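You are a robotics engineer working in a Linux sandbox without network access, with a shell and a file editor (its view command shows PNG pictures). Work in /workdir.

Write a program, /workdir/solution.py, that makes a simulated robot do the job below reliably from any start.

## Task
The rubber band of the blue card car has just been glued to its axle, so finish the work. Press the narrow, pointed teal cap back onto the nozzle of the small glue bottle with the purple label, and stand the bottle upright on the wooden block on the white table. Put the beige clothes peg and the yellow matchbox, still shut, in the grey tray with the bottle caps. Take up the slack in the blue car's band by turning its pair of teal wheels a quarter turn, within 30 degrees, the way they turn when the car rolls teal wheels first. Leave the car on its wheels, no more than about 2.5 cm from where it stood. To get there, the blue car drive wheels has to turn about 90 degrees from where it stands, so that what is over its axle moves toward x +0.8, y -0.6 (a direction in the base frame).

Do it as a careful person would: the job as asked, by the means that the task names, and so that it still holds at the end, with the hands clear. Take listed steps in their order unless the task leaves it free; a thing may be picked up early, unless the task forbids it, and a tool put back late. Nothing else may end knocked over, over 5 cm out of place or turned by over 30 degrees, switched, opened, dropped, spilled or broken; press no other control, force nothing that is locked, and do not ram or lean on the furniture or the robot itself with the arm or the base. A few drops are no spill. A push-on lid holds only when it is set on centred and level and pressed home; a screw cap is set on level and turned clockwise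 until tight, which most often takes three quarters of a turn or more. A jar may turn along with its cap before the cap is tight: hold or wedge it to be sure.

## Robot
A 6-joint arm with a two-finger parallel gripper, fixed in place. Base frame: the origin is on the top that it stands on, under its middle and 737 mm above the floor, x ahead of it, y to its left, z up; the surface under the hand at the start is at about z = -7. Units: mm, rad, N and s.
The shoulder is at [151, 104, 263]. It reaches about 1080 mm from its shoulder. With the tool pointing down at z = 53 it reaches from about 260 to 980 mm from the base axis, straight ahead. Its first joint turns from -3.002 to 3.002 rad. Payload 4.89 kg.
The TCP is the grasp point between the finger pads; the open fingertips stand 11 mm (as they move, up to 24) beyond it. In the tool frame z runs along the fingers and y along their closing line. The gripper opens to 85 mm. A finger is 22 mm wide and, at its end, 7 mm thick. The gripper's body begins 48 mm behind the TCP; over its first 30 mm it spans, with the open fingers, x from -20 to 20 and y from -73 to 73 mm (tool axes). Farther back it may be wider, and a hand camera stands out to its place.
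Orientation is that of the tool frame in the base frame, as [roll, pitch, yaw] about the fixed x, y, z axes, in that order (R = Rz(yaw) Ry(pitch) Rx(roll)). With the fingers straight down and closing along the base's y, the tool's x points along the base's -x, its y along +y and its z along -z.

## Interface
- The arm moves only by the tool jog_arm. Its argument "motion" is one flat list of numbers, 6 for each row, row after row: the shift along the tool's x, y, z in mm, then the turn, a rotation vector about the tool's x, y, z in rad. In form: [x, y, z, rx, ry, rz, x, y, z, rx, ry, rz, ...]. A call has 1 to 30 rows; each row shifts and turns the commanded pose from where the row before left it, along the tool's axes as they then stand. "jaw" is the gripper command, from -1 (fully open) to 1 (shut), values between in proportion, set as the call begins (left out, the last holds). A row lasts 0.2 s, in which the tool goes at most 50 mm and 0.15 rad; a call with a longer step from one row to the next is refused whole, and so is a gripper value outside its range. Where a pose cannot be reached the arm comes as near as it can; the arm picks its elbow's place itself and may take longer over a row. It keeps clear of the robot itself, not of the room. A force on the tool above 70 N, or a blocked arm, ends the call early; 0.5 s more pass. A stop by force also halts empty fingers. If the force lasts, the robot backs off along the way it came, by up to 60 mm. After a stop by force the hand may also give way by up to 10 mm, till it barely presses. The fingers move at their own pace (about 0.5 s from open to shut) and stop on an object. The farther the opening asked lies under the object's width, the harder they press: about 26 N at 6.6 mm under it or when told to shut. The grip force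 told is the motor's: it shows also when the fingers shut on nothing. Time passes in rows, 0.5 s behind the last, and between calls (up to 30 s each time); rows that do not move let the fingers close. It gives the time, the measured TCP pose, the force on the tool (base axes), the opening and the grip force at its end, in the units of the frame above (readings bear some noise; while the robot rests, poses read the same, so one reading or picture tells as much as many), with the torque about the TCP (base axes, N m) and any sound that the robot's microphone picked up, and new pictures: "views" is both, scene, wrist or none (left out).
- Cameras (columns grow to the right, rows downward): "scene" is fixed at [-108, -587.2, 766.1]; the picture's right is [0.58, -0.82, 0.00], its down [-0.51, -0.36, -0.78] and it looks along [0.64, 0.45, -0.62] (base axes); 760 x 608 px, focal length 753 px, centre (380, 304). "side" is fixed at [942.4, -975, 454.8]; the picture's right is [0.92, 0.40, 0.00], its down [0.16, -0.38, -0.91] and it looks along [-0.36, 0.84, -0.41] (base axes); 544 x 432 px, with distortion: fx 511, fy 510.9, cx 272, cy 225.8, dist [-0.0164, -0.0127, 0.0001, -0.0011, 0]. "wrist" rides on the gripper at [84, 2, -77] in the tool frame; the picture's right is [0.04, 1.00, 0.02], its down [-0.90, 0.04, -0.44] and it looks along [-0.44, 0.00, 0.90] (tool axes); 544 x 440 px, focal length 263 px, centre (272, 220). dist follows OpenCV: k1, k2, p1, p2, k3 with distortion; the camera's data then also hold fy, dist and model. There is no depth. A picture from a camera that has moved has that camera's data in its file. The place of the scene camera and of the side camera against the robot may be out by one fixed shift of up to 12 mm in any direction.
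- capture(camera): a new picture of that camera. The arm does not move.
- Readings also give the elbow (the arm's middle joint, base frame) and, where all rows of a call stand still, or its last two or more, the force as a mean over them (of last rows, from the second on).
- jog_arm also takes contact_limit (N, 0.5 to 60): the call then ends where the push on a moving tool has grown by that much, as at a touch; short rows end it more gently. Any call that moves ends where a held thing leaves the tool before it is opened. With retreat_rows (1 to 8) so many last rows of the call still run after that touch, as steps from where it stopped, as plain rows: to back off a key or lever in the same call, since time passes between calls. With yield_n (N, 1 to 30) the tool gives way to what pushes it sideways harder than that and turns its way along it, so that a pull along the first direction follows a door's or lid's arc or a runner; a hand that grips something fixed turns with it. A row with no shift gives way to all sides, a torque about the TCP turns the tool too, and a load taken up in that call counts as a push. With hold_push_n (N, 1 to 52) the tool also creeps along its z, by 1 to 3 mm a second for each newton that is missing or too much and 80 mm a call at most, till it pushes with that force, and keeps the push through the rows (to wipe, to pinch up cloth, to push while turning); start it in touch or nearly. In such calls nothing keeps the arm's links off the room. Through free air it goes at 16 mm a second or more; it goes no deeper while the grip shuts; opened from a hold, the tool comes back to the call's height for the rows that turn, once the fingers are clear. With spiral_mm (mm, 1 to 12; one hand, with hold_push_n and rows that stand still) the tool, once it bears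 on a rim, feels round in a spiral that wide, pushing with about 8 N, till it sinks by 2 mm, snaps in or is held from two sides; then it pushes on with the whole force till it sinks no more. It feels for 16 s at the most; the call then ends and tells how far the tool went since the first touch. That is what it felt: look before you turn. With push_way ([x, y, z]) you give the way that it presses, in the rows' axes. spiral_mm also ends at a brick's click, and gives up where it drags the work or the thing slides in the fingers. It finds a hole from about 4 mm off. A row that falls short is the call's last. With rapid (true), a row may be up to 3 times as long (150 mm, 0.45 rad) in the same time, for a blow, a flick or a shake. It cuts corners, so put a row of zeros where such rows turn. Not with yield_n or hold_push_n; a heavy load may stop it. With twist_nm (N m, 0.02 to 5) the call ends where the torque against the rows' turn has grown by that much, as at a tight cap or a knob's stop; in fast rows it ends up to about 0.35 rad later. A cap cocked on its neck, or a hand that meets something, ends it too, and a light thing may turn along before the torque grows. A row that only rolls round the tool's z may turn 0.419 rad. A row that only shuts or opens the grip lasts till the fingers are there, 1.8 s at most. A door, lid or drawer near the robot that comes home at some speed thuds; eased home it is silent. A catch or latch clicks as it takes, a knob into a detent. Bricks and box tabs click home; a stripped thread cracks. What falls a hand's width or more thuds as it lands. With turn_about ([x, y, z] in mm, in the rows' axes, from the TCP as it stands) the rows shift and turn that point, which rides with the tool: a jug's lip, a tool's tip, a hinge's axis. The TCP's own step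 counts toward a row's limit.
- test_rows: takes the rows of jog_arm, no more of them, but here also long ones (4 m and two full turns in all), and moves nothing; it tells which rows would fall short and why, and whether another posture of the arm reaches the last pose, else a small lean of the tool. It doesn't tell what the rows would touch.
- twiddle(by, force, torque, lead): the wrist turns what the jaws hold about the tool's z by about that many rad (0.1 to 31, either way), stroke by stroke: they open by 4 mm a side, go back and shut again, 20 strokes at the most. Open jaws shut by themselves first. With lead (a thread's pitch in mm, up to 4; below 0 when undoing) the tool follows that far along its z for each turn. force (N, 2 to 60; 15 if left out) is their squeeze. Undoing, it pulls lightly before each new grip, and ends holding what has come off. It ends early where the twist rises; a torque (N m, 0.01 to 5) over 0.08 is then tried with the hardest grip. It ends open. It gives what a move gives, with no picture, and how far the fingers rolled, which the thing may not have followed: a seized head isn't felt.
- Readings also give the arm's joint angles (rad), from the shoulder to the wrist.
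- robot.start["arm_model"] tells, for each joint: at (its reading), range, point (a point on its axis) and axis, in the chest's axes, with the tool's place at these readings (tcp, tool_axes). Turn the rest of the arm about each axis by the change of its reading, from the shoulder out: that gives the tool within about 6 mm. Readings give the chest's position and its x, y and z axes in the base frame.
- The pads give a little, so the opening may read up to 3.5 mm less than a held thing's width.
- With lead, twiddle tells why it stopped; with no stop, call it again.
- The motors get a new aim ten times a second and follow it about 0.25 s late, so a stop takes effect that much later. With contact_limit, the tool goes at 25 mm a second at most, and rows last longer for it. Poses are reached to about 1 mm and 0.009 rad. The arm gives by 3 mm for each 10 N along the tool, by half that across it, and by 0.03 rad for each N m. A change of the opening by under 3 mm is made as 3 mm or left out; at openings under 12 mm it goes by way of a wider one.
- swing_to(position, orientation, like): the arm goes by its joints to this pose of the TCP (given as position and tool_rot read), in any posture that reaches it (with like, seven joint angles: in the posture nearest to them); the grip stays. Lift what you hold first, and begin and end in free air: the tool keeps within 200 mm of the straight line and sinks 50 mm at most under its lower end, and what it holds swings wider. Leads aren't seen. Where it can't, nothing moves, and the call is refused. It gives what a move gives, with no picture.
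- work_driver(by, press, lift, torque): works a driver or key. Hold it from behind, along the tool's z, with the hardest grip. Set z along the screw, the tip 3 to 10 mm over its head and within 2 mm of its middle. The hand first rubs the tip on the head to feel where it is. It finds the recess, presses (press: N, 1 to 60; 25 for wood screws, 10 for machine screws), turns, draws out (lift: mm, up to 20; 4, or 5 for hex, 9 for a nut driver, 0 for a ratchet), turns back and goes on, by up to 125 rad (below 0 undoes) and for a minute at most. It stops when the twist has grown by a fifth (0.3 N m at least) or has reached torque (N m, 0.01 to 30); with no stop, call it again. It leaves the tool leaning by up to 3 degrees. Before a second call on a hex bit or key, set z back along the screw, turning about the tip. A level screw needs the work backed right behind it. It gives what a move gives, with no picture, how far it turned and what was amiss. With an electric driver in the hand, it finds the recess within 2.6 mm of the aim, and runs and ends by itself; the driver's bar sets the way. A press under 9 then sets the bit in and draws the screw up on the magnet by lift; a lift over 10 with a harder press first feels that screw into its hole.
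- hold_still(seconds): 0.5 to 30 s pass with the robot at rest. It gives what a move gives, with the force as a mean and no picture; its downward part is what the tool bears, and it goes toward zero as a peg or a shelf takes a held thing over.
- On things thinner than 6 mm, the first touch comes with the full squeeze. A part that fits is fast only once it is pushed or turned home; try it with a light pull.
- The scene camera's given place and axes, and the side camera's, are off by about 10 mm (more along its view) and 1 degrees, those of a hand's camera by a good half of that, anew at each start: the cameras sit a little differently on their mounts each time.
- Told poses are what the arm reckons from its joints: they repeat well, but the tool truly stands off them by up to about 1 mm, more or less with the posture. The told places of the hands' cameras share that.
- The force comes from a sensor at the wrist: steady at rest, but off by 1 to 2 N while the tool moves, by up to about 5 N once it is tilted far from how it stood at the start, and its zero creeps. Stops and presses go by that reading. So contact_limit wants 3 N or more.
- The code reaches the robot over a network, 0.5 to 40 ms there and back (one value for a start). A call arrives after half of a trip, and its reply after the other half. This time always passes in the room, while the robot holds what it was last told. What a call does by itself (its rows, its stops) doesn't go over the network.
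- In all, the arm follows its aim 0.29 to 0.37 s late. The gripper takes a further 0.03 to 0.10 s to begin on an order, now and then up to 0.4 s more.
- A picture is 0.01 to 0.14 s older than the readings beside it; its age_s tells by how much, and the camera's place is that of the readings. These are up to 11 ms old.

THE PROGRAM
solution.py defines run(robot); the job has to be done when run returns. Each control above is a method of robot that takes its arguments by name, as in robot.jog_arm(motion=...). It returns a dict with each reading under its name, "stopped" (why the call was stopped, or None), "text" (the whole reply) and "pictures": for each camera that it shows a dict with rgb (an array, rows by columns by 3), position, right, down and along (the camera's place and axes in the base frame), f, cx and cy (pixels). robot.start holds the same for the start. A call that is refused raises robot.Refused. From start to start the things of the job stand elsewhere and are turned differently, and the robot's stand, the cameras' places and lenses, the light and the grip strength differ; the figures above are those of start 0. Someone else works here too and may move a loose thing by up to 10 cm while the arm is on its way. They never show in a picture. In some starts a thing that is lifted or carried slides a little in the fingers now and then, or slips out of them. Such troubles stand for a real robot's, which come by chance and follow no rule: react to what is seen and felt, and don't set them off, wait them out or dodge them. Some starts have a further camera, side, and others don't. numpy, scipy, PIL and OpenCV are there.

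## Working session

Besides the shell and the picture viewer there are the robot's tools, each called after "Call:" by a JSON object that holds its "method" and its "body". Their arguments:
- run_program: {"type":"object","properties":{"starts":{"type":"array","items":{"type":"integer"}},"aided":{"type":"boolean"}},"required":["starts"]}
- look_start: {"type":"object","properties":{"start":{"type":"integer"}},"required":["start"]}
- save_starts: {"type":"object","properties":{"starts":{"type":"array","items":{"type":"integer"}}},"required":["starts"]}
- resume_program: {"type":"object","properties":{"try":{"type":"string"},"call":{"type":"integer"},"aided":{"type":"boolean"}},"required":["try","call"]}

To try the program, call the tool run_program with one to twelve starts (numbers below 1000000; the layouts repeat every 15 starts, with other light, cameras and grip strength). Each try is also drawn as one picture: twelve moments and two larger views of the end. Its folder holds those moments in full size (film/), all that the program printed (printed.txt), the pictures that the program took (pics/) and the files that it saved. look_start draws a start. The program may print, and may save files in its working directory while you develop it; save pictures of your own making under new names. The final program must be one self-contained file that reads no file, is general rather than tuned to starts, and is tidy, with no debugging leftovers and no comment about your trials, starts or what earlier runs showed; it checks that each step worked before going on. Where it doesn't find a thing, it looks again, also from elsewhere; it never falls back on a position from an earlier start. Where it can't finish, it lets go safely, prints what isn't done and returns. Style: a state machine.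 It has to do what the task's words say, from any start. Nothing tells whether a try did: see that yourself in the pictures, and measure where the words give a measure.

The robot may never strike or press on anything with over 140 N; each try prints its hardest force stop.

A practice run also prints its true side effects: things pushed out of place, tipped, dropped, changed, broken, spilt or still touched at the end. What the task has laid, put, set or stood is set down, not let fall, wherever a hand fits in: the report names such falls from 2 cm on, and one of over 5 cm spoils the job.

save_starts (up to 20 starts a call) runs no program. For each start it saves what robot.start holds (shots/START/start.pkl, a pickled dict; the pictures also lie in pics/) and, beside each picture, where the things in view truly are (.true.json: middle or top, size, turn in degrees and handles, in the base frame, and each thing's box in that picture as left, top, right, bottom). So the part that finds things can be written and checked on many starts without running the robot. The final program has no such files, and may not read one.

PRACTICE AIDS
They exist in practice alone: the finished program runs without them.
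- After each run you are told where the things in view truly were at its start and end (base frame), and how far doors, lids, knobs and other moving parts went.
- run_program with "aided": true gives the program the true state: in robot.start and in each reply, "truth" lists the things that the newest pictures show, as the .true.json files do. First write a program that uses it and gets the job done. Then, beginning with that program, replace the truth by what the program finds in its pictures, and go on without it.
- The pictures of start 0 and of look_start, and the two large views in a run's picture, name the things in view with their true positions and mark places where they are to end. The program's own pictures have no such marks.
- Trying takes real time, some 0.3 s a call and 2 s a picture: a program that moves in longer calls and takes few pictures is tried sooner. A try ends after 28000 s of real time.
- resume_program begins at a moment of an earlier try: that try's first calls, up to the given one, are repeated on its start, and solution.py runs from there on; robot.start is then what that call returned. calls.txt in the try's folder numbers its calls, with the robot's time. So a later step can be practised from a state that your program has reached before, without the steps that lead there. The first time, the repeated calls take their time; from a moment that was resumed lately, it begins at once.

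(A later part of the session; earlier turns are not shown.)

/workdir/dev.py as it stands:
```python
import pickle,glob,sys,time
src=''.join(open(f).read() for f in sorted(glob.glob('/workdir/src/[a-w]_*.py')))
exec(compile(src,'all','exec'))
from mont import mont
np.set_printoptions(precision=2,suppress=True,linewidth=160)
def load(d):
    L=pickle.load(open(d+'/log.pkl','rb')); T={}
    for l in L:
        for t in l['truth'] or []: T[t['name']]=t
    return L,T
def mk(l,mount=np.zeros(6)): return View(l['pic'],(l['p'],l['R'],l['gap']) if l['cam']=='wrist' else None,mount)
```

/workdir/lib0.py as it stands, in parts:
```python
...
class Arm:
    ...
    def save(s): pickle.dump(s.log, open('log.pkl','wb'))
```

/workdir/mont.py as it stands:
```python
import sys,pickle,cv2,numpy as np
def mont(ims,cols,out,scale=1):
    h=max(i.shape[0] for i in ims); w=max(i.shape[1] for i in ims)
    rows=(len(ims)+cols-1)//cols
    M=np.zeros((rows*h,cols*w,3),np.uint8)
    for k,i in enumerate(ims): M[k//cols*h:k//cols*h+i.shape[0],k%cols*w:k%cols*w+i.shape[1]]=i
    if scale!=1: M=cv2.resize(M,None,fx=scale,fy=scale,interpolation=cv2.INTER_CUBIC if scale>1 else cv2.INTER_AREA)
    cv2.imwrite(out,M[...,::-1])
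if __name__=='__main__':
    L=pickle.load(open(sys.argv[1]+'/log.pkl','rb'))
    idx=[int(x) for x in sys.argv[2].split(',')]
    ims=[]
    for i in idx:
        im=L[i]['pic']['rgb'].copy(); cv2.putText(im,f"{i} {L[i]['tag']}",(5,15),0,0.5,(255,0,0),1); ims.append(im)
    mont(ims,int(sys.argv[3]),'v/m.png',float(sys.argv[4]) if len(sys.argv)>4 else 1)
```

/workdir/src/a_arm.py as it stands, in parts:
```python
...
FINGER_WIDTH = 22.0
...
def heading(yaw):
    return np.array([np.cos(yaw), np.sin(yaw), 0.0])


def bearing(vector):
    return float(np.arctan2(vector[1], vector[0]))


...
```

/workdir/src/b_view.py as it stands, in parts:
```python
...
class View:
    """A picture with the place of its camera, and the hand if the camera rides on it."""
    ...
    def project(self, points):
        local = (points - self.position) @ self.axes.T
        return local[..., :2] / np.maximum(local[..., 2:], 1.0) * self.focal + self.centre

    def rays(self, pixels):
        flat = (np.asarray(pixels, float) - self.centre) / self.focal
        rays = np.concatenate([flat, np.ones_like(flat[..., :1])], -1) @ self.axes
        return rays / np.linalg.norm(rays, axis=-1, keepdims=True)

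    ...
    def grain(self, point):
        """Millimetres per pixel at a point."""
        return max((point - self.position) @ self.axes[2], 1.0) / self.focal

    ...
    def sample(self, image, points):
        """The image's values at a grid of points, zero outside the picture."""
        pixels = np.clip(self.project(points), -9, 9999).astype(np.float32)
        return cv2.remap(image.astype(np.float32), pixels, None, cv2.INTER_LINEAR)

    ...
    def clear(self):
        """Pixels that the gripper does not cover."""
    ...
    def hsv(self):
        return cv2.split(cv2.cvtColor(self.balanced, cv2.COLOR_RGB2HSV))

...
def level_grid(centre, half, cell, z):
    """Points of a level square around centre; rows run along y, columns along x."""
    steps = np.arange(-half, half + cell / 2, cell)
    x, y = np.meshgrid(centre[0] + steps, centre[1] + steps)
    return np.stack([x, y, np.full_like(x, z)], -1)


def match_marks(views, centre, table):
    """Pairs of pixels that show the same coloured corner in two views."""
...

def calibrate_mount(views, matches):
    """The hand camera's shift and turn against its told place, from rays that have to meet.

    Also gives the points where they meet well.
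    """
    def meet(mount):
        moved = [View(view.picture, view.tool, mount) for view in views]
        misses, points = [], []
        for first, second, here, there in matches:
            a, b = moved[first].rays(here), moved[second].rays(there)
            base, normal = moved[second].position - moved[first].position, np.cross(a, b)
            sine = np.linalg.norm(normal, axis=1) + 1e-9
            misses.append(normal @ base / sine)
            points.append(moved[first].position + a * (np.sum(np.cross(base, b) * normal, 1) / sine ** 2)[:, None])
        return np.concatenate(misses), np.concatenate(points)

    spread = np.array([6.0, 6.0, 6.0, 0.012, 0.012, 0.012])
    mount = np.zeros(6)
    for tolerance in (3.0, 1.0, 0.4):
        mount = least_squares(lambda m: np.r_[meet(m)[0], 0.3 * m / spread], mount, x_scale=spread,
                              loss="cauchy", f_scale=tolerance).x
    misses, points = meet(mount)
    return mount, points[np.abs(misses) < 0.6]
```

View /workdir/v/m.png

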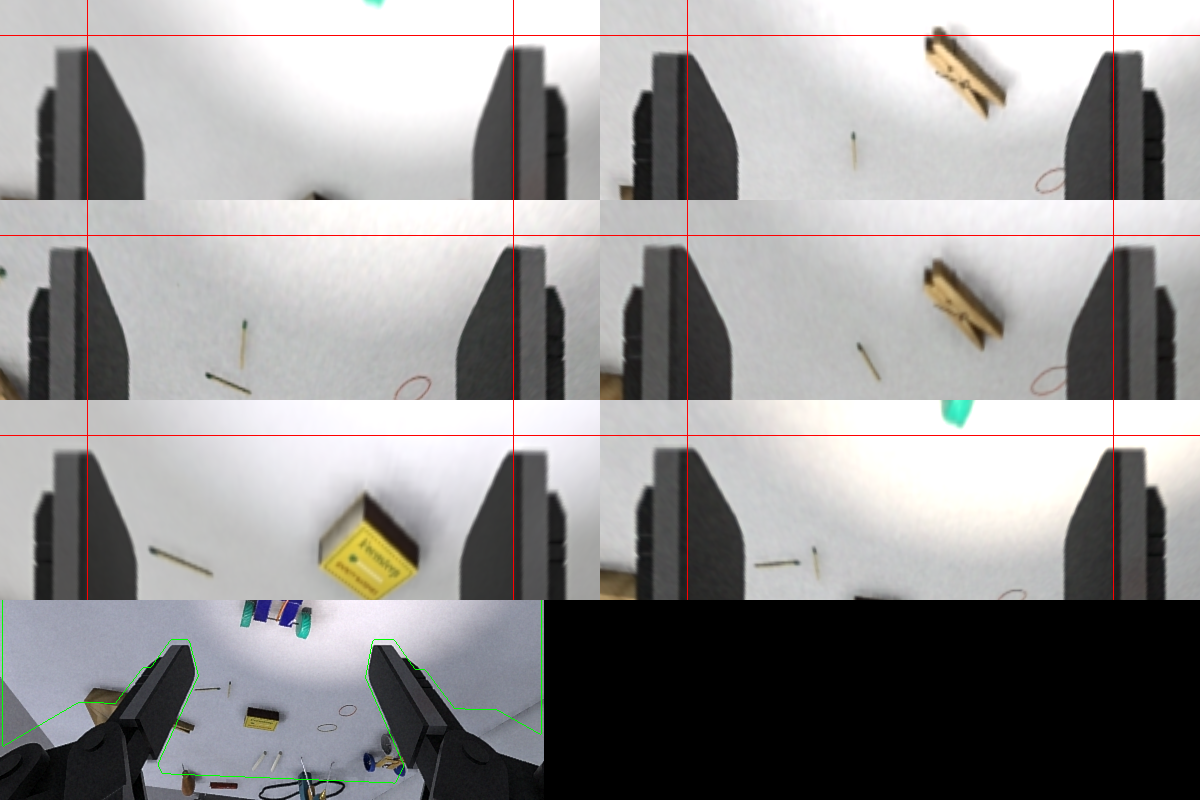

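Call:
{"method": "run_program", "body": {"starts": [17,19,20,21,23,24,26,27,28], "aided": true}}

```text
start 17: the program ran to its end; ended at 81 s after 54 calls; force stops 0; side effects: none; picture: runs/006_start17/film.png
truly, at the start (base frame, mm): instant glue bottle middle [330.0, -398.0, 26.0], turned 92.0 degrees; wooden block top top [631.0, -528.0, 14.0], turned -36.0 degrees; beige clothes peg middle [620.0, -383.0, -2.0], turned 19.0 degrees; cap tray middle [487.0, 292.0, 3.0], turned -37.0 degrees; matchbox middle [655.0, -252.0, 1.0], turned 122.0 degrees; blue car drive wheels middle [572.0, -209.0, 7.0], turned to -0.0 degrees (shut 0.0, open 360.0); blue car front wheels middle [512.0, -160.0, 8.0], turned to -0.0 degrees (shut 0.0, open 360.0); wheel and axle middle [452.0, 22.0, 25.0], turned -42.0 degrees; pierced orange bottle cap middle [546.0, 17.0, -1.0], turned -89.0 degrees; rubber band car middle [542.0, -184.0, 9.0], turned -42.0 degrees; rubber band middle [560.0, -194.0, 10.0]; wheel and axle middle [490.0, 77.0, 25.0], turned -12.0 degrees; pierced green bottle cap middle [566.0, 70.0, -1.0], turned 15.0 degrees; reed sleeve middle [394.0, 66.0, -4.0], turned -115.0 degrees; reed sleeve middle [413.0, 86.0, -4.0], turned -102.0 degrees; card offcut middle [313.0, -62.0, -6.0], turned 79.0 degrees
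truly, at the end (base frame, mm): instant glue bottle middle [330.0, -398.0, 26.0], turned 92.0 degrees; wooden block top top [631.0, -528.0, 14.0], turned -36.0 degrees; beige clothes peg middle [620.0, -383.0, -2.0], turned 19.0 degrees; cap tray middle [487.0, 292.0, 3.0], turned -37.0 degrees; matchbox middle [655.0, -252.0, 1.0], turned 122.0 degrees; blue car drive wheels middle [572.0, -209.0, 7.0], turned to -0.0 degrees (shut 0.0, open 360.0); bottle cap middle [470.0, 275.0, 3.0], turned 83.0 degrees; bottle cap middle [422.0, 307.0, 3.0], turned 43.0 degrees; bottle cap middle [507.0, 313.0, 3.0], turned -157.0 degrees; bottle cap middle [463.0, 351.0, 3.0], turned 163.0 degrees; bottle cap middle [514.0, 236.0, 3.0], turned 123.0 degrees; bottle cap middle [555.0, 281.0, 3.0], turned -117.0 degrees; long card strip middle [412.0, 204.0, -6.0], turned -14.0 degrees; short card strip middle [462.0, 167.0, -6.0], turned -1.0 degrees; short card strip middle [410.0, 150.0, -6.0], turned -77.0 degrees; long card strip middle [350.0, 154.0, -6.0], turned -42.0 degrees
truly, parts that move: blue car drive wheels turns from 0 (shut) to 360 (open) degrees: -0 at the start, -0 to -0 on the way, -0 at the end; blue car front wheels turns from 0 (shut) to 360 (open) degrees: -0 at the start, -0 to -0 on the way, -0 at the end; matchbox tray slides from 0 (shut) to 41 (open) mm: 0 at the start, 0 to 0 on the way, 0 at the end; jaw of the beige clothes peg turns from 0 (shut) to 20 (open) degrees: -0 at the start, -0 to -0 on the way, -0 at the end

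start 19: the program ran to its end; ended at 81 s after 54 calls; force stops 0; side effects: none; picture: runs/006_start19/film.png
truly, at the start (base frame, mm): instant glue bottle middle [694.0, 131.0, 27.0], turned -143.0 degrees; wooden block top top [891.0, 183.0, 15.0], turned 12.0 degrees; beige clothes peg middle [877.0, 504.0, -4.0], turned 99.0 degrees; cap tray middle [182.0, 666.0, 2.0], turned -171.0 degrees; matchbox middle [675.0, 346.0, -1.0], turned 1.0 degrees; blue car drive wheels middle [575.0, 376.0, 6.0], turned to 0.0 degrees (shut 0.0, open 360.0); wheel and axle middle [269.0, 523.0, 26.0], turned 36.0 degrees; wheel and axle middle [287.0, 449.0, 26.0], turned 6.0 degrees; pierced orange bottle cap middle [358.0, 510.0, -3.0], turned -43.0 degrees; pierced green bottle cap middle [347.0, 586.0, -3.0], turned 82.0 degrees; bottle cap middle [250.0, 640.0, 1.0], turned 29.0 degrees; reed sleeve middle [203.0, 464.0, -6.0], turned -175.0 degrees; short card strip middle [176.0, 517.0, -8.0], turned -2.0 degrees; reed sleeve middle [206.0, 433.0, -6.0], turned 150.0 degrees; bottle cap middle [184.0, 634.0, 1.0], turned 69.0 degrees; short card strip middle [146.0, 545.0, -8.0], turned 14.0 degrees
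truly, at the end (base frame, mm): instant glue bottle middle [694.0, 131.0, 27.0], turned -143.0 degrees; wooden block top top [891.0, 183.0, 15.0], turned 12.0 degrees; beige clothes peg middle [877.0, 504.0, -4.0], turned 99.0 degrees; cap tray middle [182.0, 666.0, 2.0], turned -171.0 degrees; matchbox middle [675.0, 346.0, -1.0], turned 1.0 degrees; blue car drive wheels middle [575.0, 376.0, 6.0], turned to 0.0 degrees (shut 0.0, open 360.0); bottle cap middle [184.0, 634.0, 1.0], turned 69.0 degrees; bottle cap middle [181.0, 694.0, 1.0], turned -51.0 degrees; bottle cap middle [119.0, 620.0, 1.0], turned 109.0 degrees; bottle cap middle [115.0, 689.0, 1.0], turned -11.0 degrees; bottle cap middle [250.0, 640.0, 1.0], turned 29.0 degrees; bottle cap middle [246.0, 709.0, 1.0], turned -91.0 degrees; short card strip middle [146.0, 545.0, -8.0], turned 14.0 degrees; short card strip middle [176.0, 517.0, -8.0], turned -2.0 degrees; wheel and axle middle [269.0, 523.0, 26.0], turned 36.0 degrees; long card strip middle [51.0, 515.0, -8.0], turned 12.0 degrees
truly, parts that move: blue car drive wheels turns from 0 (shut) to 360 (open) degrees: 0 at the start, 0 to 0 on the way, 0 at the end; blue car front wheels turns from 0 (shut) to 360 (open) degrees: 0 at the start, 0 to 0 on the way, 0 at the end; matchbox tray slides from 0 (shut) to 47 (open) mm: 0 at the start, 0 to 0 on the way, 0 at the end; jaw of the beige clothes peg turns from 0 (shut) to 20 (open) degrees: -0 at the start, -0 to -0 on the way, -0 at the end; glue gun trigger slides from 0 (shut) to 12 (open) mm: -0 at the start, -0 to -0 on the way, -0 at the end; glue gun switch slides from 0 (shut) to 14 (open) mm: 0 at the start, 0 to 0 on the way, 0 at the end

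start 20: the program ran to its end; ended at 82 s after 55 calls; force stops 0; side effects: none; picture: runs/006_start20/film.png
truly, at the start (base frame, mm): instant glue bottle middle [661.0, -112.0, 31.0], turned 93.0 degrees; wooden block top top [801.0, -35.0, 20.0], turned 1.0 degrees; beige clothes peg middle [751.0, 49.0, 5.0], turned -174.0 degrees; cap tray middle [194.0, 519.0, 9.0], turned -14.0 degrees; matchbox middle [964.0, 144.0, 7.0], turned -43.0 degrees; blue car drive wheels middle [565.0, 179.0, 13.0], turned to 0.0 degrees (shut 0.0, open 360.0); rubber band middle [546.0, 183.0, 16.0]; rubber band car middle [526.0, 180.0, 15.0], turned -5.0 degrees; pierced orange bottle cap middle [408.0, 332.0, 5.0], turned 42.0 degrees; blue car front wheels middle [488.0, 181.0, 14.0], turned to 0.0 degrees (shut 0.0, open 360.0); pierced green bottle cap middle [386.0, 390.0, 5.0], turned 21.0 degrees; rubber band middle [738.0, 313.0, 0.0]; wheel and axle middle [332.0, 286.0, 30.0], turned -5.0 degrees; wheel and axle middle [329.0, 352.0, 30.0], turned 25.0 degrees; matchstick middle [718.0, 145.0, 1.0], turned 49.0 degrees; rubber band middle [797.0, 299.0, 0.0]
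truly, at the end (base frame, mm): instant glue bottle middle [661.0, -112.0, 31.0], turned 93.0 degrees; wooden block top top [801.0, -35.0, 20.0], turned 1.0 degrees; beige clothes peg middle [751.0, 49.0, 5.0], turned -174.0 degrees; cap tray middle [194.0, 519.0, 9.0], turned -14.0 degrees; matchbox middle [964.0, 144.0, 7.0], turned -43.0 degrees; blue car drive wheels middle [565.0, 179.0, 13.0], turned to 0.0 degrees (shut 0.0, open 360.0); bottle cap middle [186.0, 497.0, 9.0], turned 106.0 degrees; bottle cap middle [129.0, 507.0, 9.0], turned 66.0 degrees; bottle cap middle [203.0, 546.0, 9.0], turned -134.0 degrees; bottle cap middle [240.0, 479.0, 9.0], turned 146.0 degrees; bottle cap middle [149.0, 563.0, 9.0], turned -174.0 degrees; long card strip middle [163.0, 421.0, 1.0], turned -13.0 degrees; bottle cap middle [260.0, 535.0, 9.0], turned -94.0 degrees; short card strip middle [271.0, 398.0, 1.0], turned -42.0 degrees; short card strip middle [236.0, 361.0, 1.0], turned 43.0 degrees; long card strip middle [136.0, 354.0, 1.0], turned -11.0 degrees
truly, parts that move: blue car drive wheels turns from 0 (shut) to 360 (open) degrees: 0 at the start, 0 to 0 on the way, 0 at the end; blue car front wheels turns from 0 (shut) to 360 (open) degrees: 0 at the start, 0 to 0 on the way, 0 at the end; jaw of the beige clothes peg turns from 0 (shut) to 20 (open) degrees: -0 at the start, -0 to -0 on the way, -0 at the end; matchbox tray slides from 0 (shut) to 41 (open) mm: 0 at the start, 0 to 0 on the way, 0 at the end; glue gun switch slides from 0 (shut) to 12 (open) mm: 0 at the start, 0 to 0 on the way, 0 at the end; glue gun trigger slides from 0 (shut) to 10 (open) mm: -0 at the start, -0 to -0 on the way, -0 at the end; jaw of the red clothes peg turns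 from 0 (shut) to 20 (open) degrees: -0 at the start, -0 to -0 on the way, -0 at the end

start 21: the program ran to its end; ended at 85 s after 55 calls; force stops 0; side effects: none; picture: runs/006_start21/film.png
truly, at the start (base frame, mm): instant glue bottle middle [466.0, -95.0, 28.0], turned -95.0 degrees; wooden block top top [805.0, -6.0, 16.0], turned 2.0 degrees; beige clothes peg middle [856.0, 406.0, -2.0], turned 60.0 degrees; cap tray middle [79.0, 580.0, 3.0], turned 172.0 degrees; matchbox middle [988.0, 147.0, 1.0], turned -138.0 degrees; blue car drive wheels middle [538.0, 231.0, 8.0], turned to 0.0 degrees (shut 0.0, open 360.0); instant glue cap middle [518.0, 23.0, 8.0], turned -52.0 degrees
truly, at the end (base frame, mm): instant glue bottle middle [466.0, -95.0, 28.0], turned -95.0 degrees; wooden block top top [805.0, -6.0, 16.0], turned 2.0 degrees; beige clothes peg middle [856.0, 406.0, -2.0], turned 60.0 degrees; cap tray middle [79.0, 580.0, 3.0], turned 172.0 degrees; matchbox middle [988.0, 147.0, 1.0], turned -138.0 degrees; blue car drive wheels middle [538.0, 231.0, 8.0], turned to 0.0 degrees (shut 0.0, open 360.0); bottle cap middle [72.0, 549.0, 3.0], turned 52.0 degrees; bottle cap middle [86.0, 606.0, 3.0], turned -68.0 degrees; bottle cap middle [8.0, 554.0, 3.0], turned 92.0 degrees; bottle cap middle [135.0, 537.0, 3.0], turned 12.0 degrees; bottle cap middle [23.0, 619.0, 3.0], turned -28.0 degrees; bottle cap middle [150.0, 601.0, 3.0], turned -108.0 degrees; long card strip middle [78.0, 456.0, -6.0], turned -13.0 degrees; long card strip middle [141.0, 427.0, -6.0], turned -4.0 degrees; long card strip middle [83.0, 396.0, -6.0], turned 2.0 degrees; short card strip middle [203.0, 463.0, -6.0], turned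 10.0 degrees
truly, parts that move: blue car drive wheels turns from 0 (shut) to 360 (open) degrees: 0 at the start, 0 to 0 on the way, 0 at the end; blue car front wheels turns from 0 (shut) to 360 (open) degrees: 0 at the start, 0 to 0 on the way, 0 at the end; jaw of the beige clothes peg turns from 0 (shut) to 20 (open) degrees: -0 at the start, -0 to -0 on the way, -0 at the end; yellow car front wheels turns from 0 (shut) to 360 (open) degrees: -0 at the start, -0 to -0 on the way, -0 at the end; matchbox tray slides from 0 (shut) to 46 (open) mm: 0 at the start, 0 to 0 on the way, 0 at the end; glue gun switch slides from 0 (shut) to 13 (open) mm: 0 at the start, 0 to 0 on the way, 0 at the end; glue gun trigger slides from 0 (shut) to 11 (open) mm: -0 at the start, -0 to -0 on the way, -0 at the end; yellow car drive wheels turns from 0 (shut) to 360 (open) degrees: -0 at the start, -0 to -0 on the way, -0 at the end

start 23: the program ran to its end; ended at 81 s after 54 calls; force stops 0; side effects: none; picture: runs/006_start23/film.png
truly, at the start (base frame, mm): instant glue bottle middle [683.0, -105.0, 34.0], turned 8.0 degrees; wooden block top top [901.0, 56.0, 22.0], turned 4.0 degrees; beige clothes peg middle [755.0, 283.0, 5.0], turned 114.0 degrees; cap tray middle [272.0, 630.0, 10.0], turned -4.0 degrees; matchbox middle [900.0, 195.0, 7.0], turned -135.0 degrees; blue car drive wheels middle [626.0, 279.0, 14.0], turned to 0.0 degrees (shut 0.0, open 360.0); reed sleeve middle [283.0, 411.0, 2.0], turned -87.0 degrees; reed sleeve middle [282.0, 381.0, 2.0], turned 103.0 degrees; wheel and axle middle [362.0, 386.0, 33.0], turned -2.0 degrees; wheel and axle middle [354.0, 458.0, 33.0], turned 28.0 degrees; short card strip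 middle [237.0, 461.0, 0.0], turned -26.0 degrees; card offcut middle [260.0, 330.0, 0.0], turned 63.0 degrees; short card strip middle [279.0, 490.0, 0.0], turned 58.0 degrees; long card strip middle [202.0, 483.0, 0.0], turned 19.0 degrees; card offcut middle [227.0, 303.0, 0.0], turned 20.0 degrees; long card strip middle [181.0, 342.0, 0.0], turned -2.0 degrees
truly, at the end (base frame, mm): instant glue bottle middle [683.0, -105.0, 34.0], turned 8.0 degrees; wooden block top top [901.0, 56.0, 22.0], turned 4.0 degrees; beige clothes peg middle [755.0, 283.0, 5.0], turned 114.0 degrees; cap tray middle [272.0, 630.0, 10.0], turned -4.0 degrees; matchbox middle [900.0, 195.0, 7.0], turned -135.0 degrees; blue car drive wheels middle [626.0, 279.0, 14.0], turned to 0.0 degrees (shut 0.0, open 360.0); bottle cap middle [268.0, 604.0, 9.0], turned 116.0 degrees; bottle cap middle [204.0, 604.0, 9.0], turned 76.0 degrees; bottle cap middle [278.0, 661.0, 9.0], turned -124.0 degrees; bottle cap middle [331.0, 595.0, 9.0], turned 156.0 degrees; bottle cap middle [214.0, 669.0, 9.0], turned -164.0 degrees; bottle cap middle [341.0, 661.0, 9.0], turned -84.0 degrees; short card strip middle [279.0, 490.0, 0.0], turned 58.0 degrees; long card strip middle [202.0, 483.0, 0.0], turned 19.0 degrees; short card strip middle [237.0, 461.0, 0.0], turned -26.0 degrees; long card strip middle [133.0, 496.0, 0.0], turned 21.0 degrees
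truly, parts that move: blue car drive wheels turns from 0 (shut) to 360 (open) degrees: 0 at the start, 0 to 0 on the way, 0 at the end; blue car front wheels turns from 0 (shut) to 360 (open) degrees: 0 at the start, 0 to 0 on the way, 0 at the end; jaw of the beige clothes peg turns from 0 (shut) to 20 (open) degrees: -0 at the start, -0 to -0 on the way, -0 at the end; matchbox tray slides from 0 (shut) to 45 (open) mm: 0 at the start, 0 to 0 on the way, 0 at the end

start 24: the program ran to its end; ended at 80 s after 54 calls; force stops 0; side effects: none; picture: runs/006_start24/film.png
truly, at the start (base frame, mm): instant glue bottle middle [418.0, -420.0, 32.0], turned 46.0 degrees; wooden block top top [523.0, -370.0, 21.0], turned -32.0 degrees; beige clothes peg middle [628.0, -260.0, 5.0], turned -108.0 degrees; cap tray middle [282.0, 407.0, 9.0], turned 145.0 degrees; matchbox middle [491.0, -140.0, 7.0], turned -103.0 degrees; blue car drive wheels middle [441.0, -52.0, 14.0], turned to -0.0 degrees (shut 0.0, open 360.0); rubber band middle [428.0, -38.0, 16.0]; rubber band car middle [409.0, -29.0, 16.0], turned -38.0 degrees; matchbox tray middle [491.0, -140.0, 5.0], slid to 0.0 (shut 0.0, open 42.0); blue car front wheels middle [377.0, -7.0, 14.0], turned to -0.0 degrees (shut 0.0, open 360.0); rubber band middle [666.0, -35.0, 1.0]; matchstick middle [502.0, -195.0, 1.0], turned -8.0 degrees; rubber band middle [709.0, -81.0, 1.0]; matchstick middle [583.0, -217.0, 1.0], turned -47.0 degrees; matchstick middle [540.0, -256.0, 1.0], turned -74.0 degrees; pierced orange bottle cap middle [396.0, 171.0, 5.0], turned -76.0 degrees
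truly, at the end (base frame, mm): instant glue bottle middle [418.0, -420.0, 32.0], turned 46.0 degrees; wooden block top top [523.0, -370.0, 21.0], turned -32.0 degrees; beige clothes peg middle [628.0, -260.0, 5.0], turned -108.0 degrees; cap tray middle [282.0, 407.0, 9.0], turned 145.0 degrees; matchbox middle [491.0, -140.0, 7.0], turned -103.0 degrees; blue car drive wheels middle [441.0, -52.0, 14.0], turned to -0.0 degrees (shut 0.0, open 360.0); bottle cap middle [263.0, 385.0, 9.0], turned 25.0 degrees; bottle cap middle [298.0, 425.0, 9.0], turned -95.0 degrees; bottle cap middle [212.0, 416.0, 9.0], turned 65.0 degrees; bottle cap middle [309.0, 348.0, 9.0], turned -15.0 degrees; long card strip middle [211.0, 367.0, 1.0], turned -32.0 degrees; bottle cap middle [252.0, 462.0, 9.0], turned -55.0 degrees; bottle cap middle [349.0, 395.0, 9.0], turned -135.0 degrees; long card strip middle [211.0, 316.0, 1.0], turned -51.0 degrees; short card strip middle [268.0, 296.0, 1.0], turned -78.0 degrees; long card strip middle [176.0, 322.0, 1.0], turned -56.0 degrees
truly, parts that move: blue car drive wheels turns from 0 (shut) to 360 (open) degrees: -0 at the start, -0 to -0 on the way, -0 at the end; matchbox tray slides from 0 (shut) to 42 (open) mm: 0 at the start, 0 to 0 on the way, 0 at the end; blue car front wheels turns from 0 (shut) to 360 (open) degrees: -0 at the start, -0 to -0 on the way, -0 at the end; jaw of the beige clothes peg turns from 0 (shut) to 20 (open) degrees: -0 at the start, -0 to -0 on the way, -0 at the end; glue gun switch slides from 0 (shut) to 12 (open) mm: 0 at the start, 0 to 0 on the way, 0 at the end

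start 26: the program ran to its end; ended at 83 s after 54 calls; force stops 0; side effects: none; picture: runs/006_start26/film.png
truly, at the start (base frame, mm): instant glue bottle middle [535.0, 107.0, 30.0], turned 133.0 degrees; wooden block top top [924.0, 6.0, 18.0], turned 2.0 degrees; beige clothes peg middle [918.0, 259.0, 0.0], turned -147.0 degrees; cap tray middle [262.0, 633.0, 5.0], turned -9.0 degrees; matchbox middle [900.0, 338.0, 2.0], turned -95.0 degrees; blue car drive wheels middle [650.0, 244.0, 10.0], turned to -0.0 degrees (shut 0.0, open 360.0); instant glue cap middle [636.0, 20.0, 10.0], turned 52.0 degrees
truly, at the end (base frame, mm): instant glue bottle middle [535.0, 107.0, 30.0], turned 133.0 degrees; wooden block top top [924.0, 6.0, 18.0], turned 2.0 degrees; beige clothes peg middle [918.0, 259.0, 0.0], turned -147.0 degrees; cap tray middle [262.0, 633.0, 5.0], turned -9.0 degrees; matchbox middle [900.0, 338.0, 2.0], turned -95.0 degrees; blue car drive wheels middle [650.0, 244.0, 10.0], turned to -0.0 degrees (shut 0.0, open 360.0); bottle cap middle [254.0, 606.0, 5.0], turned 111.0 degrees; bottle cap middle [189.0, 612.0, 5.0], turned 71.0 degrees; bottle cap middle [270.0, 663.0, 5.0], turned -129.0 degrees; bottle cap middle [318.0, 592.0, 5.0], turned 151.0 degrees; bottle cap middle [206.0, 678.0, 5.0], turned -169.0 degrees; bottle cap middle [335.0, 658.0, 5.0], turned -89.0 degrees; short card strip middle [272.0, 483.0, -5.0], turned 37.0 degrees; long card strip middle [168.0, 480.0, -5.0], turned -46.0 degrees; short card strip middle [287.0, 440.0, -5.0], turned 36.0 degrees; long card strip middle [140.0, 459.0, -5.0], turned -26.0 degrees
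truly, parts that move: blue car drive wheels turns from 0 (shut) to 360 (open) degrees: -0 at the start, -0 to -0 on the way, -0 at the end; blue car front wheels turns from 0 (shut) to 360 (open) degrees: -0 at the start, -0 to -0 on the way, -0 at the end; jaw of the beige clothes peg turns from 0 (shut) to 20 (open) degrees: -0 at the start, -0 to -0 on the way, -0 at the end; matchbox tray slides from 0 (shut) to 46 (open) mm: 0 at the start, 0 to 0 on the way, 0 at the end; yellow car front wheels turns from 0 (shut) to 360 (open) degrees: -0 at the start, -0 to -0 on the way, -0 at the end; yellow car drive wheels turns from 0 (shut) to 360 (open) degrees: -0 at the start, -0 to -0 on the way, -0 at the end

start 27: the program ran to its end; ended at 83 s after 54 calls; force stops 0; side effects: none; picture: runs/006_start27/film.png
truly, at the start (base frame, mm): instant glue bottle middle [465.0, 38.0, 25.0], turned 66.0 degrees; wooden block top top [845.0, -55.0, 14.0], turned -1.0 degrees; beige clothes peg middle [699.0, 201.0, -3.0], turned 100.0 degrees; cap tray middle [212.0, 514.0, 2.0], turned 166.0 degrees; matchbox middle [998.0, 128.0, 0.0], turned -165.0 degrees; blue car drive wheels middle [604.0, 176.0, 6.0], turned to -0.0 degrees (shut 0.0, open 360.0); pierced orange bottle cap middle [435.0, 339.0, -2.0], turned -51.0 degrees; pierced green bottle cap middle [447.0, 392.0, -2.0], turned 6.0 degrees; wheel and axle middle [363.0, 365.0, 24.0], turned 23.0 degrees; blue car front wheels middle [524.0, 181.0, 7.0], turned to -0.0 degrees (shut 0.0, open 360.0); rubber band car middle [564.0, 178.0, 8.0], turned -7.0 degrees; wheel and axle middle [365.0, 296.0, 24.0], turned -7.0 degrees; reed sleeve middle [294.0, 326.0, -5.0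], turned -103.0 degrees; short card strip middle [295.0, 363.0, -7.0], turned 5.0 degrees; reed sleeve middle [290.0, 298.0, -5.0], turned -83.0 degrees; jaw of the beige clothes peg middle [707.0, 205.0, -3.0], turned to -0.0 degrees (shut 0.0, open 20.0)
truly, at the end (base frame, mm): instant glue bottle middle [465.0, 38.0, 25.0], turned 66.0 degrees; wooden block top top [845.0, -55.0, 14.0], turned -1.0 degrees; beige clothes peg middle [699.0, 201.0, -3.0], turned 100.0 degrees; cap tray middle [212.0, 514.0, 2.0], turned 166.0 degrees; matchbox middle [998.0, 128.0, 0.0], turned -165.0 degrees; blue car drive wheels middle [604.0, 176.0, 6.0], turned to -0.0 degrees (shut 0.0, open 360.0); bottle cap middle [202.0, 486.0, 2.0], turned 46.0 degrees; bottle cap middle [221.0, 537.0, 2.0], turned -74.0 degrees; bottle cap middle [143.0, 497.0, 2.0], turned 86.0 degrees; bottle cap middle [259.0, 468.0, 2.0], turned 6.0 degrees; bottle cap middle [164.0, 556.0, 2.0], turned -34.0 degrees; bottle cap middle [280.0, 526.0, 2.0], turned -114.0 degrees; long card strip middle [165.0, 404.0, -7.0], turned -6.0 degrees; short card strip middle [278.0, 396.0, -7.0], turned -23.0 degrees; long card strip middle [216.0, 367.0, -7.0], turned -5.0 degrees; long card strip middle [168.0, 354.0, -7.0], turned -19.0 degrees
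truly, parts that move: blue car drive wheels turns from 0 (shut) to 360 (open) degrees: -0 at the start, -0 to -0 on the way, -0 at the end; blue car front wheels turns from 0 (shut) to 360 (open) degrees: -0 at the start, -0 to -0 on the way, -0 at the end; jaw of the beige clothes peg turns from 0 (shut) to 20 (open) degrees: -0 at the start, -0 to -0 on the way, -0 at the end; matchbox tray slides from 0 (shut) to 42 (open) mm: 0 at the start, 0 to 0 on the way, 0 at the end; yellow car front wheels turns from 0 (shut) to 360 (open) degrees: -0 at the start, -0 to -0 on the way, -0 at the end; glue gun switch slides from 0 (shut) to 13 (open) mm: 0 at the start, 0 to 0 on the way, 0 at the end; glue gun trigger slides from 0 (shut) to 11 (open) mm: -0 at the start, -0 to -0 on the way, -0 at the end

start 28: the program ran to its end; ended at 79 s after 54 calls; force stops 0; side effects: none; picture: runs/006_start28/film.png
truly, at the start (base frame, mm): instant glue bottle middle [740.0, 120.0, 34.0], turned -98.0 degrees; wooden block top top [876.0, 94.0, 21.0], turned 11.0 degrees; beige clothes peg middle [832.0, 262.0, 3.0], turned 167.0 degrees; cap tray middle [168.0, 587.0, 8.0], turned 18.0 degrees; matchbox middle [754.0, 418.0, 6.0], turned 147.0 degrees; blue car drive wheels middle [566.0, 291.0, 13.0], turned to 0.0 degrees (shut 0.0, open 360.0); wheel and axle middle [282.0, 370.0, 33.0], turned 5.0 degrees; pierced orange bottle cap middle [342.0, 428.0, 4.0], turned 23.0 degrees; wheel and axle middle [265.0, 443.0, 33.0], turned 35.0 degrees; reed sleeve middle [201.0, 356.0, 1.0], turned 15.0 degrees; reed sleeve middle [199.0, 386.0, 1.0], turned -92.0 degrees; card offcut middle [249.0, 236.0, -2.0], turned 119.0 degrees; pierced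 green bottle cap middle [346.0, 505.0, 4.0], turned 33.0 degrees; short card strip middle [183.0, 444.0, -2.0], turned -8.0 degrees; blue car front wheels middle [479.0, 279.0, 14.0], turned to 0.0 degrees (shut 0.0, open 360.0); card offcut middle [136.0, 313.0, -2.0], turned 15.0 degrees
truly, at the end (base frame, mm): instant glue bottle middle [740.0, 120.0, 34.0], turned -98.0 degrees; wooden block top top [876.0, 94.0, 21.0], turned 11.0 degrees; beige clothes peg middle [832.0, 262.0, 3.0], turned 167.0 degrees; cap tray middle [168.0, 587.0, 8.0], turned 18.0 degrees; matchbox middle [754.0, 418.0, 6.0], turned 147.0 degrees; blue car drive wheels middle [566.0, 291.0, 13.0], turned to 0.0 degrees (shut 0.0, open 360.0); bottle cap middle [173.0, 560.0, 8.0], turned 138.0 degrees; bottle cap middle [112.0, 535.0, 8.0], turned 98.0 degrees; bottle cap middle [161.0, 618.0, 8.0], turned -102.0 degrees; bottle cap middle [97.0, 602.0, 8.0], turned -142.0 degrees; bottle cap middle [237.0, 576.0, 8.0], turned 178.0 degrees; bottle cap middle [223.0, 642.0, 8.0], turned -62.0 degrees; short card strip middle [135.0, 455.0, -2.0], turned -10.0 degrees; short card strip middle [183.0, 444.0, -2.0], turned -8.0 degrees; wheel and axle middle [265.0, 443.0, 33.0], turned 35.0 degrees; long card strip middle [79.0, 414.0, -2.0], turned 23.0 degrees
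truly, parts that move: blue car drive wheels turns from 0 (shut) to 360 (open) degrees: 0 at the start, 0 to 0 on the way, 0 at the end; blue car front wheels turns from 0 (shut) to 360 (open) degrees: 0 at the start, 0 to 0 on the way, 0 at the end; jaw of the beige clothes peg turns from 0 (shut) to 20 (open) degrees: -0 at the start, -0 to -0 on the way, -0 at the end; matchbox tray slides from 0 (shut) to 47 (open) mm: 0 at the start, 0 to 0 on the way, 0 at the end; yellow car front wheels turns from 0 (shut) to 360 (open) degrees: -0 at the start, -0 to -0 on the way, -0 at the end; glue gun trigger slides from 0 (shut) to 12 (open) mm: -0 at the start, -0 to -0 on the way, -0 at the end; yellow car drive wheels turns from 0 (shut) to 360 (open) degrees: -0 at the start, -0 to -0 on the way, -0 at the end
```

```bash
cd /workdir; cat >> src/b_view.py <<'E'


def fingertip_corners(views):
    """Tool-frame places at which the outer corners of the open fingertips appear."""
    view = views[0]
    point, axes, gap = view.tool
    shade = np.median([other.hsv[2] for other in views], 0)
    outward, onward = np.arange(gap / 2 - 2, gap / 2 + 14, 0.1), np.arange(0, 17, 0.1)
    corners = []
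    for side in (1, -1):
        y, z = np.meshgrid(outward * side, onward)
        face = view.sample(shade, np.stack([np.full_like(y, FINGER_WIDTH / 2), y, z], -1) @ axes.T + point)
        end = steepest_rise(onward, face[:, 40:65].mean(1))
        edge = steepest_rise(outward, face[(onward > end - 5) & (onward < end - 1.5)].mean(0))
        corners.append([FINGER_WIDTH / 2, side * edge, end])
    return np.array(corners)


def steepest_rise(places, profile):
    slope = ndimage.gaussian_filter1d(profile, 3, order=1)
    weights = np.clip(slope - 0.5 * slope.max(), 0, None)
    return float(weights @ places / weights.sum())
E
cat > t_fin.py <<'E'
from dev import *
A=[]
for d in sorted(glob.glob('runs/00[56]*')):
    L,T=load(d); V=[mk(l) for l in L if l['tag']=='cal']
    M=match_marks(V,T['rubber band car']['centre'],-4.); m,pts=calibrate_mount(V,M)
    V=[mk(l,m) for l in L if l['tag']=='cal']
    c=fingertip_corners(V); r=[(c[0,1]+c[1,1])/2,(c[0,1]-c[1,1])/2-V[0].tool[2]/2,c[:,2].mean(),c[0,2]-c[1,2]]
    print(d,m[:3],np.array(r),V[0].tool[2]); A.append(r)
print(np.mean(A,0),np.std(A,0))
E
python3 t_fin.py
```

```text
runs/005_start0 [-0.61  5.43 -7.26] [0.11 3.67 9.12 0.59] 85.3
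runs/005_start1 [-0.7  -2.38  1.75] [-0.07  4.45  7.9  -0.11] 85.1
runs/005_start10 [ 3.81 -3.34 -7.39] [-0.47  4.78  7.61  0.06] 85.1
runs/005_start14 [ 2.36  4.34 -0.86] [-0.62  6.3   8.97  0.05] 85.2
runs/005_start3 [ -1.53  -2.87 -10.24] [0.14 5.12 8.4  0.16] 85.3
runs/005_start7 [-4.36  3.48  6.84] [-0.23  5.54  8.68 -0.1 ] 85.1
runs/006_start17 [-7.2  -3.3   5.85] [-0.34  4.98  7.81 -0.4 ] 85.2
runs/006_start19 [-2.18 -2.3  -2.5 ] [-0.22  5.    8.02  0.15] 85.2
runs/006_start20 [-1.54 -0.98 -0.08] [ 0.21  4.24  8.88 -0.05] 85.1
runs/006_start21 [ 4.34 -2.06  0.3 ] [-0.42  6.8   9.07 -0.16] 85.3
runs/006_start23 [-4.92 -5.03  4.04] [-1.31  3.99  8.35  0.24] 85.1
runs/006_start24 [-6.98  3.81 12.18] [-0.07  3.53  7.87 -0.12] 85.3
runs/006_start26 [-3.57 -0.19 -0.08] [-0.43  4.9   8.88 -0.42] 85.3
runs/006_start27 [-3.16 -9.04 10.34] [-0.59  4.01  8.31 -0.2 ] 85.1
runs/006_start28 [-5.31  2.75  3.99] [ 0.15  4.64  8.79 -0.31] 85.1
[-0.28  4.79  8.44 -0.04] [0.38 0.88 0.49 0.25]
```

```bash
cd /workdir; python3 - <<'E'
s=open('src/b_view.py').read()
s=s.replace("np.arange(gap / 2 - 2, gap / 2 + 14, 0.1), np.arange(0, 17, 0.1)","np.arange(gap / 2 + 2, gap / 2 + 12, 0.1), np.arange(0, 15, 0.1)")
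s=s.replace("face[:, 40:65]","face[:, :25]")
s=s.replace("""    weights = np.clip(slope - 0.5 * slope.max(), 0, None)
""","""    peaks, _ = ndimage.label(slope > 0.6 * slope.max())
    weights = (slope - 0.6 * slope.max()) * (peaks == peaks[slope.argmax()]) + 1e-12
""")
open('src/b_view.py','w').write(s)
E
python3 t_fin.py
```

```text
runs/005_start0 [-0.61  5.43 -7.26] [-0.19  6.44  9.12  0.59] 85.3
runs/005_start1 [-0.7  -2.38  1.75] [ 0.1   6.41  7.9  -0.12] 85.1
runs/005_start10 [ 3.81 -3.34 -7.39] [-0.54  6.68  7.6   0.07] 85.1
runs/005_start14 [ 2.36  4.34 -0.86] [-0.46  8.32  8.98  0.05] 85.2
runs/005_start3 [ -1.53  -2.87 -10.24] [0.15 6.75 8.41 0.16] 85.3
runs/005_start7 [-4.36  3.48  6.84] [-0.32  6.84  8.69 -0.09] 85.1
runs/006_start17 [-7.2  -3.3   5.85] [-0.45  6.22  7.81 -0.4 ] 85.2
runs/006_start19 [-2.18 -2.3  -2.5 ] [-0.18  6.18  8.02  0.15] 85.2
runs/006_start20 [-1.54 -0.98 -0.08] [ 0.17  6.92  8.87 -0.04] 85.1
runs/006_start21 [ 4.34 -2.06  0.3 ] [-0.27  7.87  9.08 -0.16] 85.3
runs/006_start23 [-4.92 -5.03  4.04] [-1.08  5.85  8.36  0.24] 85.1
runs/006_start24 [-6.98  3.81 12.18] [ 0.01  5.8   7.87 -0.12] 85.3
runs/006_start26 [-3.57 -0.19 -0.08] [-0.29  7.02  8.87 -0.42] 85.3
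runs/006_start27 [-3.16 -9.04 10.34] [-0.31  6.46  8.31 -0.2 ] 85.1
runs/006_start28 [-5.31  2.75  3.99] [ 0.06  6.97  8.79 -0.31] 85.1
[-0.24  6.72  8.45 -0.04] [0.32 0.66 0.49 0.25]
```

```bash
cd /workdir; python3 - <<'E'
s=open('src/b_view.py').read()
i=s.index('def calibrate_mount'); j=s.index('def fingertip_corners')
new='''def calibrate_mount(views, matches):
    """The hand camera's shift and turn against its told place, and the marks' places in space.

    Rays to the same mark have to meet, and the open fingertips have to appear where they are.
    """
    point, axes, gap = views[0].tool
    corners = np.array([[FINGER_WIDTH / 2, side * (gap / 2 + 6.6), 8.45] for side in (1, -1)]) @ axes.T + point
    spread = np.array([6.0, 6.0, 6.0, 0.012, 0.012, 0.012])

    def mounted(mount):
        return [View(view.picture, view.tool, mount) for view in views]

    def meet(moved):
        misses, points = [], []
        for first, second, here, there in matches:
            a, b = moved[first].rays(here), moved[second].rays(there)
            base, normal = moved[second].position - moved[first].position, np.cross(a, b)
            sine = np.linalg.norm(normal, axis=1) + 1e-9
            misses.append(normal @ base / sine)
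            points.append(moved[first].position + a * (np.sum(np.cross(base, b) * normal, 1) / sine ** 2)[:, None])
        return np.concatenate(misses), np.concatenate(points)

    def errors(mount, tips):
        moved = mounted(mount)
        fingers = [] if tips is None else np.tile(0.15 * (moved[0].project(corners) - tips).ravel(), 300)
        return np.r_[meet(moved)[0], fingers, 0.3 * mount / spread]

    mount, tips = np.zeros(6), None
    for tolerance in (3.0, 1.0, 0.7, 0.4):
        if tolerance < 1.0:
            moved = mounted(mount)
            tips = moved[0].project(fingertip_corners(moved) @ axes.T + point)
        mount = least_squares(errors, mount, args=(tips,), x_scale=spread, loss="cauchy", f_scale=tolerance).x
    misses, points = meet(mounted(mount))
    return mount, points[np.abs(misses) < 0.6]
'''
k=s.index('def steepest_rise')
s=s[:i]+s[k:].rstrip()+'\n\n\n'+s[j:k]+new
open('src/b_view.py','w').write(s)
E
cat > t_col.py <<'E'
from dev import *
S={}
for d in sorted(glob.glob('runs/00[56]*')):
    L,T=load(d); V=[mk(l) for l in L if l['tag']=='cal']
    M=match_marks(V,T['rubber band car']['centre'],-4.); m,pts=calibrate_mount(V,M)
    mA,_=calibrate_mount(V,M[::2]); mB,_=calibrate_mount(V,M[1::2])
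    far=pts[np.hypot(*(pts[:,:2]-T['rubber band car']['centre'][:2]).T)>80]
    print(d[9:],len(pts),m[:3],np.degrees(m[3:]),'half',(mA-mB)[:3],np.degrees(mA-mB)[3:],np.percentile(far[:,2],[20,35])-T['matchbox']['foot_top_z'][0])
    np.save(d+'/mount.npy',m)
    for l in L:
        if l['cam']=='side': continue
        v=mk(l,m)
        for t in l['truth']:
            if 'foot_top_z' not in t: continue
            p=np.array(t['centre']); n=t['name']
            if 'bottle'==n[-6:]: p[2]=t['foot_top_z'][0]+14; p+=10*heading(bearing(v.position-p))
            elif 'car'==n[-3:]: p[2]=t['foot_top_z'][1]-2; p+=14*heading(np.radians(t['yaw']+90))-15*heading(np.radians(t['yaw']))
            elif n!='instant glue cap' and n!='cap tray': p[2]=t['foot_top_z'][1]
            if n=='cap tray': p[2]=t['foot_top_z'][0]; p+=32*heading(np.radians(t['yaw']))
            u=v.project(p).round().astype(int)
            if not(3<u[0]<v.rgb.shape[1]-3 and 3<u[1]<v.rgb.shape[0]-3) or not v.clear[u[1],u[0]] or v.grain(p)>2: continue
            S.setdefault(n,[]).append([np.median(c[u[1]-1:u[1]+2,u[0]-1:u[0]+2]) for c in v.hsv])
for n,a in S.items():
    a=np.array(a); print(n[:22].ljust(22),len(a),*[np.percentile(a[:,k],[3,20,50,80,97]).round(2 if k else 0) for k in range(3)])
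E
python3 t_col.py
```

```text
start0 335 [-0.43  5.92 -8.04] [ 0.68  0.26 -0.53] half [ 0.01  0.05 -0.02] [-0.   -0.01  0.06] [1.23 4.15]
start1 525 [-0.41 -2.46  1.99] [-0.4  -0.03  0.27] half [ 0.02 -0.12  0.08] [-0.01 -0.03 -0.07] [0.19 1.34]
start10 377 [ 3.83 -2.44 -6.51] [ 0.15 -0.67 -0.22] half [-0.17 -0.11 -0.01] [ 0.04  0.06 -0.16] [-26.25  -1.2 ]
start14 334 [-0.47  5.18  0.98] [-0.15 -0.02 -0.23] half [ 0.05 -0.1   0.12] [ 0.01 -0.04 -0.11] [-4.08  2.2 ]
start3 481 [ -1.77  -2.99 -10.  ] [-0.77 -0.59 -0.33] half [ 0.01 -0.07  0.04] [-0.   -0.   -0.08] [ 3.93 11.38]
start7 409 [-4.68  3.78  6.89] [ 0.21  0.48 -0.25] half [-0.07  0.06  0.02] [ 0.03  0.02 -0.02] [0.3  2.97]
start17 484 [-6.67 -2.97  6.02] [-0.21  0.12  0.1 ] half [-0.02  0.01  0.01] [ 0.01  0.   -0.02] [0.33 5.84]
start19 643 [-1.5  -2.03 -2.67] [ 0.15  0.06 -0.22] half [-0.06  0.06  0.06] [-0.01  0.    0.03] [ 9.19 13.54]
start20 310 [-2.11 -1.29 -0.1 ] [-0.02 -0.14 -0.12] half [ 0.04 -0.01 -0.01] [ 0.    0.02 -0.04] [0.69 2.45]
start21 301 [ 2.12 -1.45  1.26] [ 0.19 -0.32 -0.72] half [ 0.09 -0.06  0.06] [ 0.01 -0.04 -0.04] [14.82 18.77]
start23 381 [-3.63 -2.69  3.23] [ 0.4   0.17 -0.23] half [ 0.02 -0.01  0.1 ] [-0.02 -0.03 -0.  ] [-5.35  1.55]
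start24 382 [-5.77  3.83 11.88] [-0.34 -0.21 -0.36] half [ 0.05 -0.04 -0.  ] [-0.01 -0.02 -0.04] [1.1  9.92]
start26 331 [-4.22  0.02  0.07] [-0.08  0.05 -0.06] half [ 0.04 -0.02  0.04] [ 0.   -0.01 -0.03] [14.18 18.97]
start27 449 [-2.94 -8.74 10.3 ] [ 0.38 -0.11  0.65] half [ 0.02 -0.06  0.03] [ 0.   -0.02 -0.06] [0.45 1.39]
start28 395 [-5.88  2.4   4.13] [-0.38  0.01  0.06] half [ 0.03 -0.16  0.09] [-0.01 -0.01 -0.1 ] [14.98 18.62]
instant glue bottle    197 [239. 253. 257. 259. 262.] [0.02 0.2  0.3  0.36 0.41] [0.34 0.39 0.45 0.63 0.92]
beige clothes peg      191 [32. 35. 36. 38. 40.] [0.18 0.35 0.39 0.42 0.45] [0.69 0.79 0.84 0.94 1.11]
cap tray               44 [180. 190. 196. 202. 211.] [0.05 0.06 0.07 0.08 0.09] [0.41 0.55 0.6  0.66 0.73]
matchbox               170 [42. 45. 47. 50. 52.] [0.37 0.45 0.52 0.58 0.67] [0.91 1.03 1.09 1.14 1.28]
matchstick             538 [39. 42. 44. 47. 50.] [0.08 0.12 0.17 0.22 0.28] [0.71 0.81 0.87 0.93 0.99]
wooden block           77 [33. 35. 36. 38. 40.] [0.31 0.34 0.37 0.39 0.41] [0.52 0.54 0.56 0.58 0.68]
instant glue cap       176 [177. 181. 184. 188. 191.] [0.46 0.51 0.54 0.58 0.63] [0.42 0.46 0.49 0.68 0.76]
rubber band car        199 [ 40. 238. 240. 242. 247.] [0.42 0.65 0.73 0.79 0.83] [0.46 0.5  0.7  0.83 0.93]
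pierced orange bottle  91 [12. 15. 18. 20. 41.] [0.19 0.76 0.82 0.89 0.95] [0.29 0.37 0.43 0.49 0.91]
wheel and axle         63 [ 18.  35.  47. 110. 311.] [0.   0.01 0.02 0.05 0.37] [0.48 0.7  0.83 0.9  0.95]
pierced green bottle c 25 [ 86. 124. 127. 131. 135.] [0.04 0.45 0.56 0.7  0.8 ] [0.16 0.18 0.2  0.24 0.84]
reed sleeve            25 [ 38.  40.  41.  78. 154.] [0.01 0.01 0.33 0.38 0.4 ] [0.53 0.6  0.71 0.88 0.96]
matchstick end         156 [42. 44. 46. 48. 50.] [0.11 0.17 0.22 0.25 0.28] [0.72 0.84 0.92 0.98 1.04]
hot glue stick         72 [43. 46. 47. 51. 76.] [0.01 0.08 0.12 0.13 0.14] [0.72 0.84 0.97 1.05 1.14]
glue gun               6 [187. 187. 194. 291. 308.] [0.01 0.01 0.12 0.38 0.39] [0.29 0.49 0.59 0.81 0.87]
red clothes peg        6 [  4.   5.   5.   6. 305.] [0.52 0.54 0.55 0.59 0.6 ] [0.62 0.62 0.64 0.69 0.7 ]
awl                    10 [15. 20. 22. 23. 26.] [0.14 0.46 0.54 0.57 0.58] [0.54 0.54 0.56 0.58 0.84]
long card strip        73 [ 37.  43.  47. 239. 243.] [0.09 0.1  0.11 0.72 0.78] [0.49 0.53 0.94 0.99 1.04]
bottle cap             158 [  4.  43. 160. 354. 358.] [0.02 0.63 0.7  0.77 0.87] [0.29 0.36 0.42 0.49 0.63]
short card strip       54 [ 40.  44.  57. 240. 243.] [0.06 0.1  0.12 0.69 0.75] [0.51 0.55 0.92 1.   1.05]
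card offcut            42 [221. 238. 240. 242. 249.] [0.01 0.63 0.71 0.75 0.81] [0.4  0.44 0.5  0.54 1.05]
eraser                 3 [35. 39. 47. 48. 48.] [0.03 0.03 0.03 0.04 0.04] [0.74 0.76 0.79 0.83 0.85]
pen pot                1 [224. 224. 224. 224. 224.] [0.02 0.02 0.02 0.02 0.02] [0.87 0.87 0.87 0.87 0.87]
```

```bash
cd /workdir; cat > t_tray.py <<'E'
from dev import *
ims=[]
for d in sorted(glob.glob('runs/00[56]*')):
    L,T=load(d); m=np.load(d+'/mount.npy'); v=mk(L[-1],m); t=T['cap tray']
    G=level_grid(t['centre'],150,1,t['foot_top_z'][1])
    ims.append(np.clip(v.sample(v.balanced,G)*220,0,255).astype(np.uint8)[::-1])
mont(ims,5,'v/m.png')
E
python3 t_tray.py
```

```text
(no output)
```

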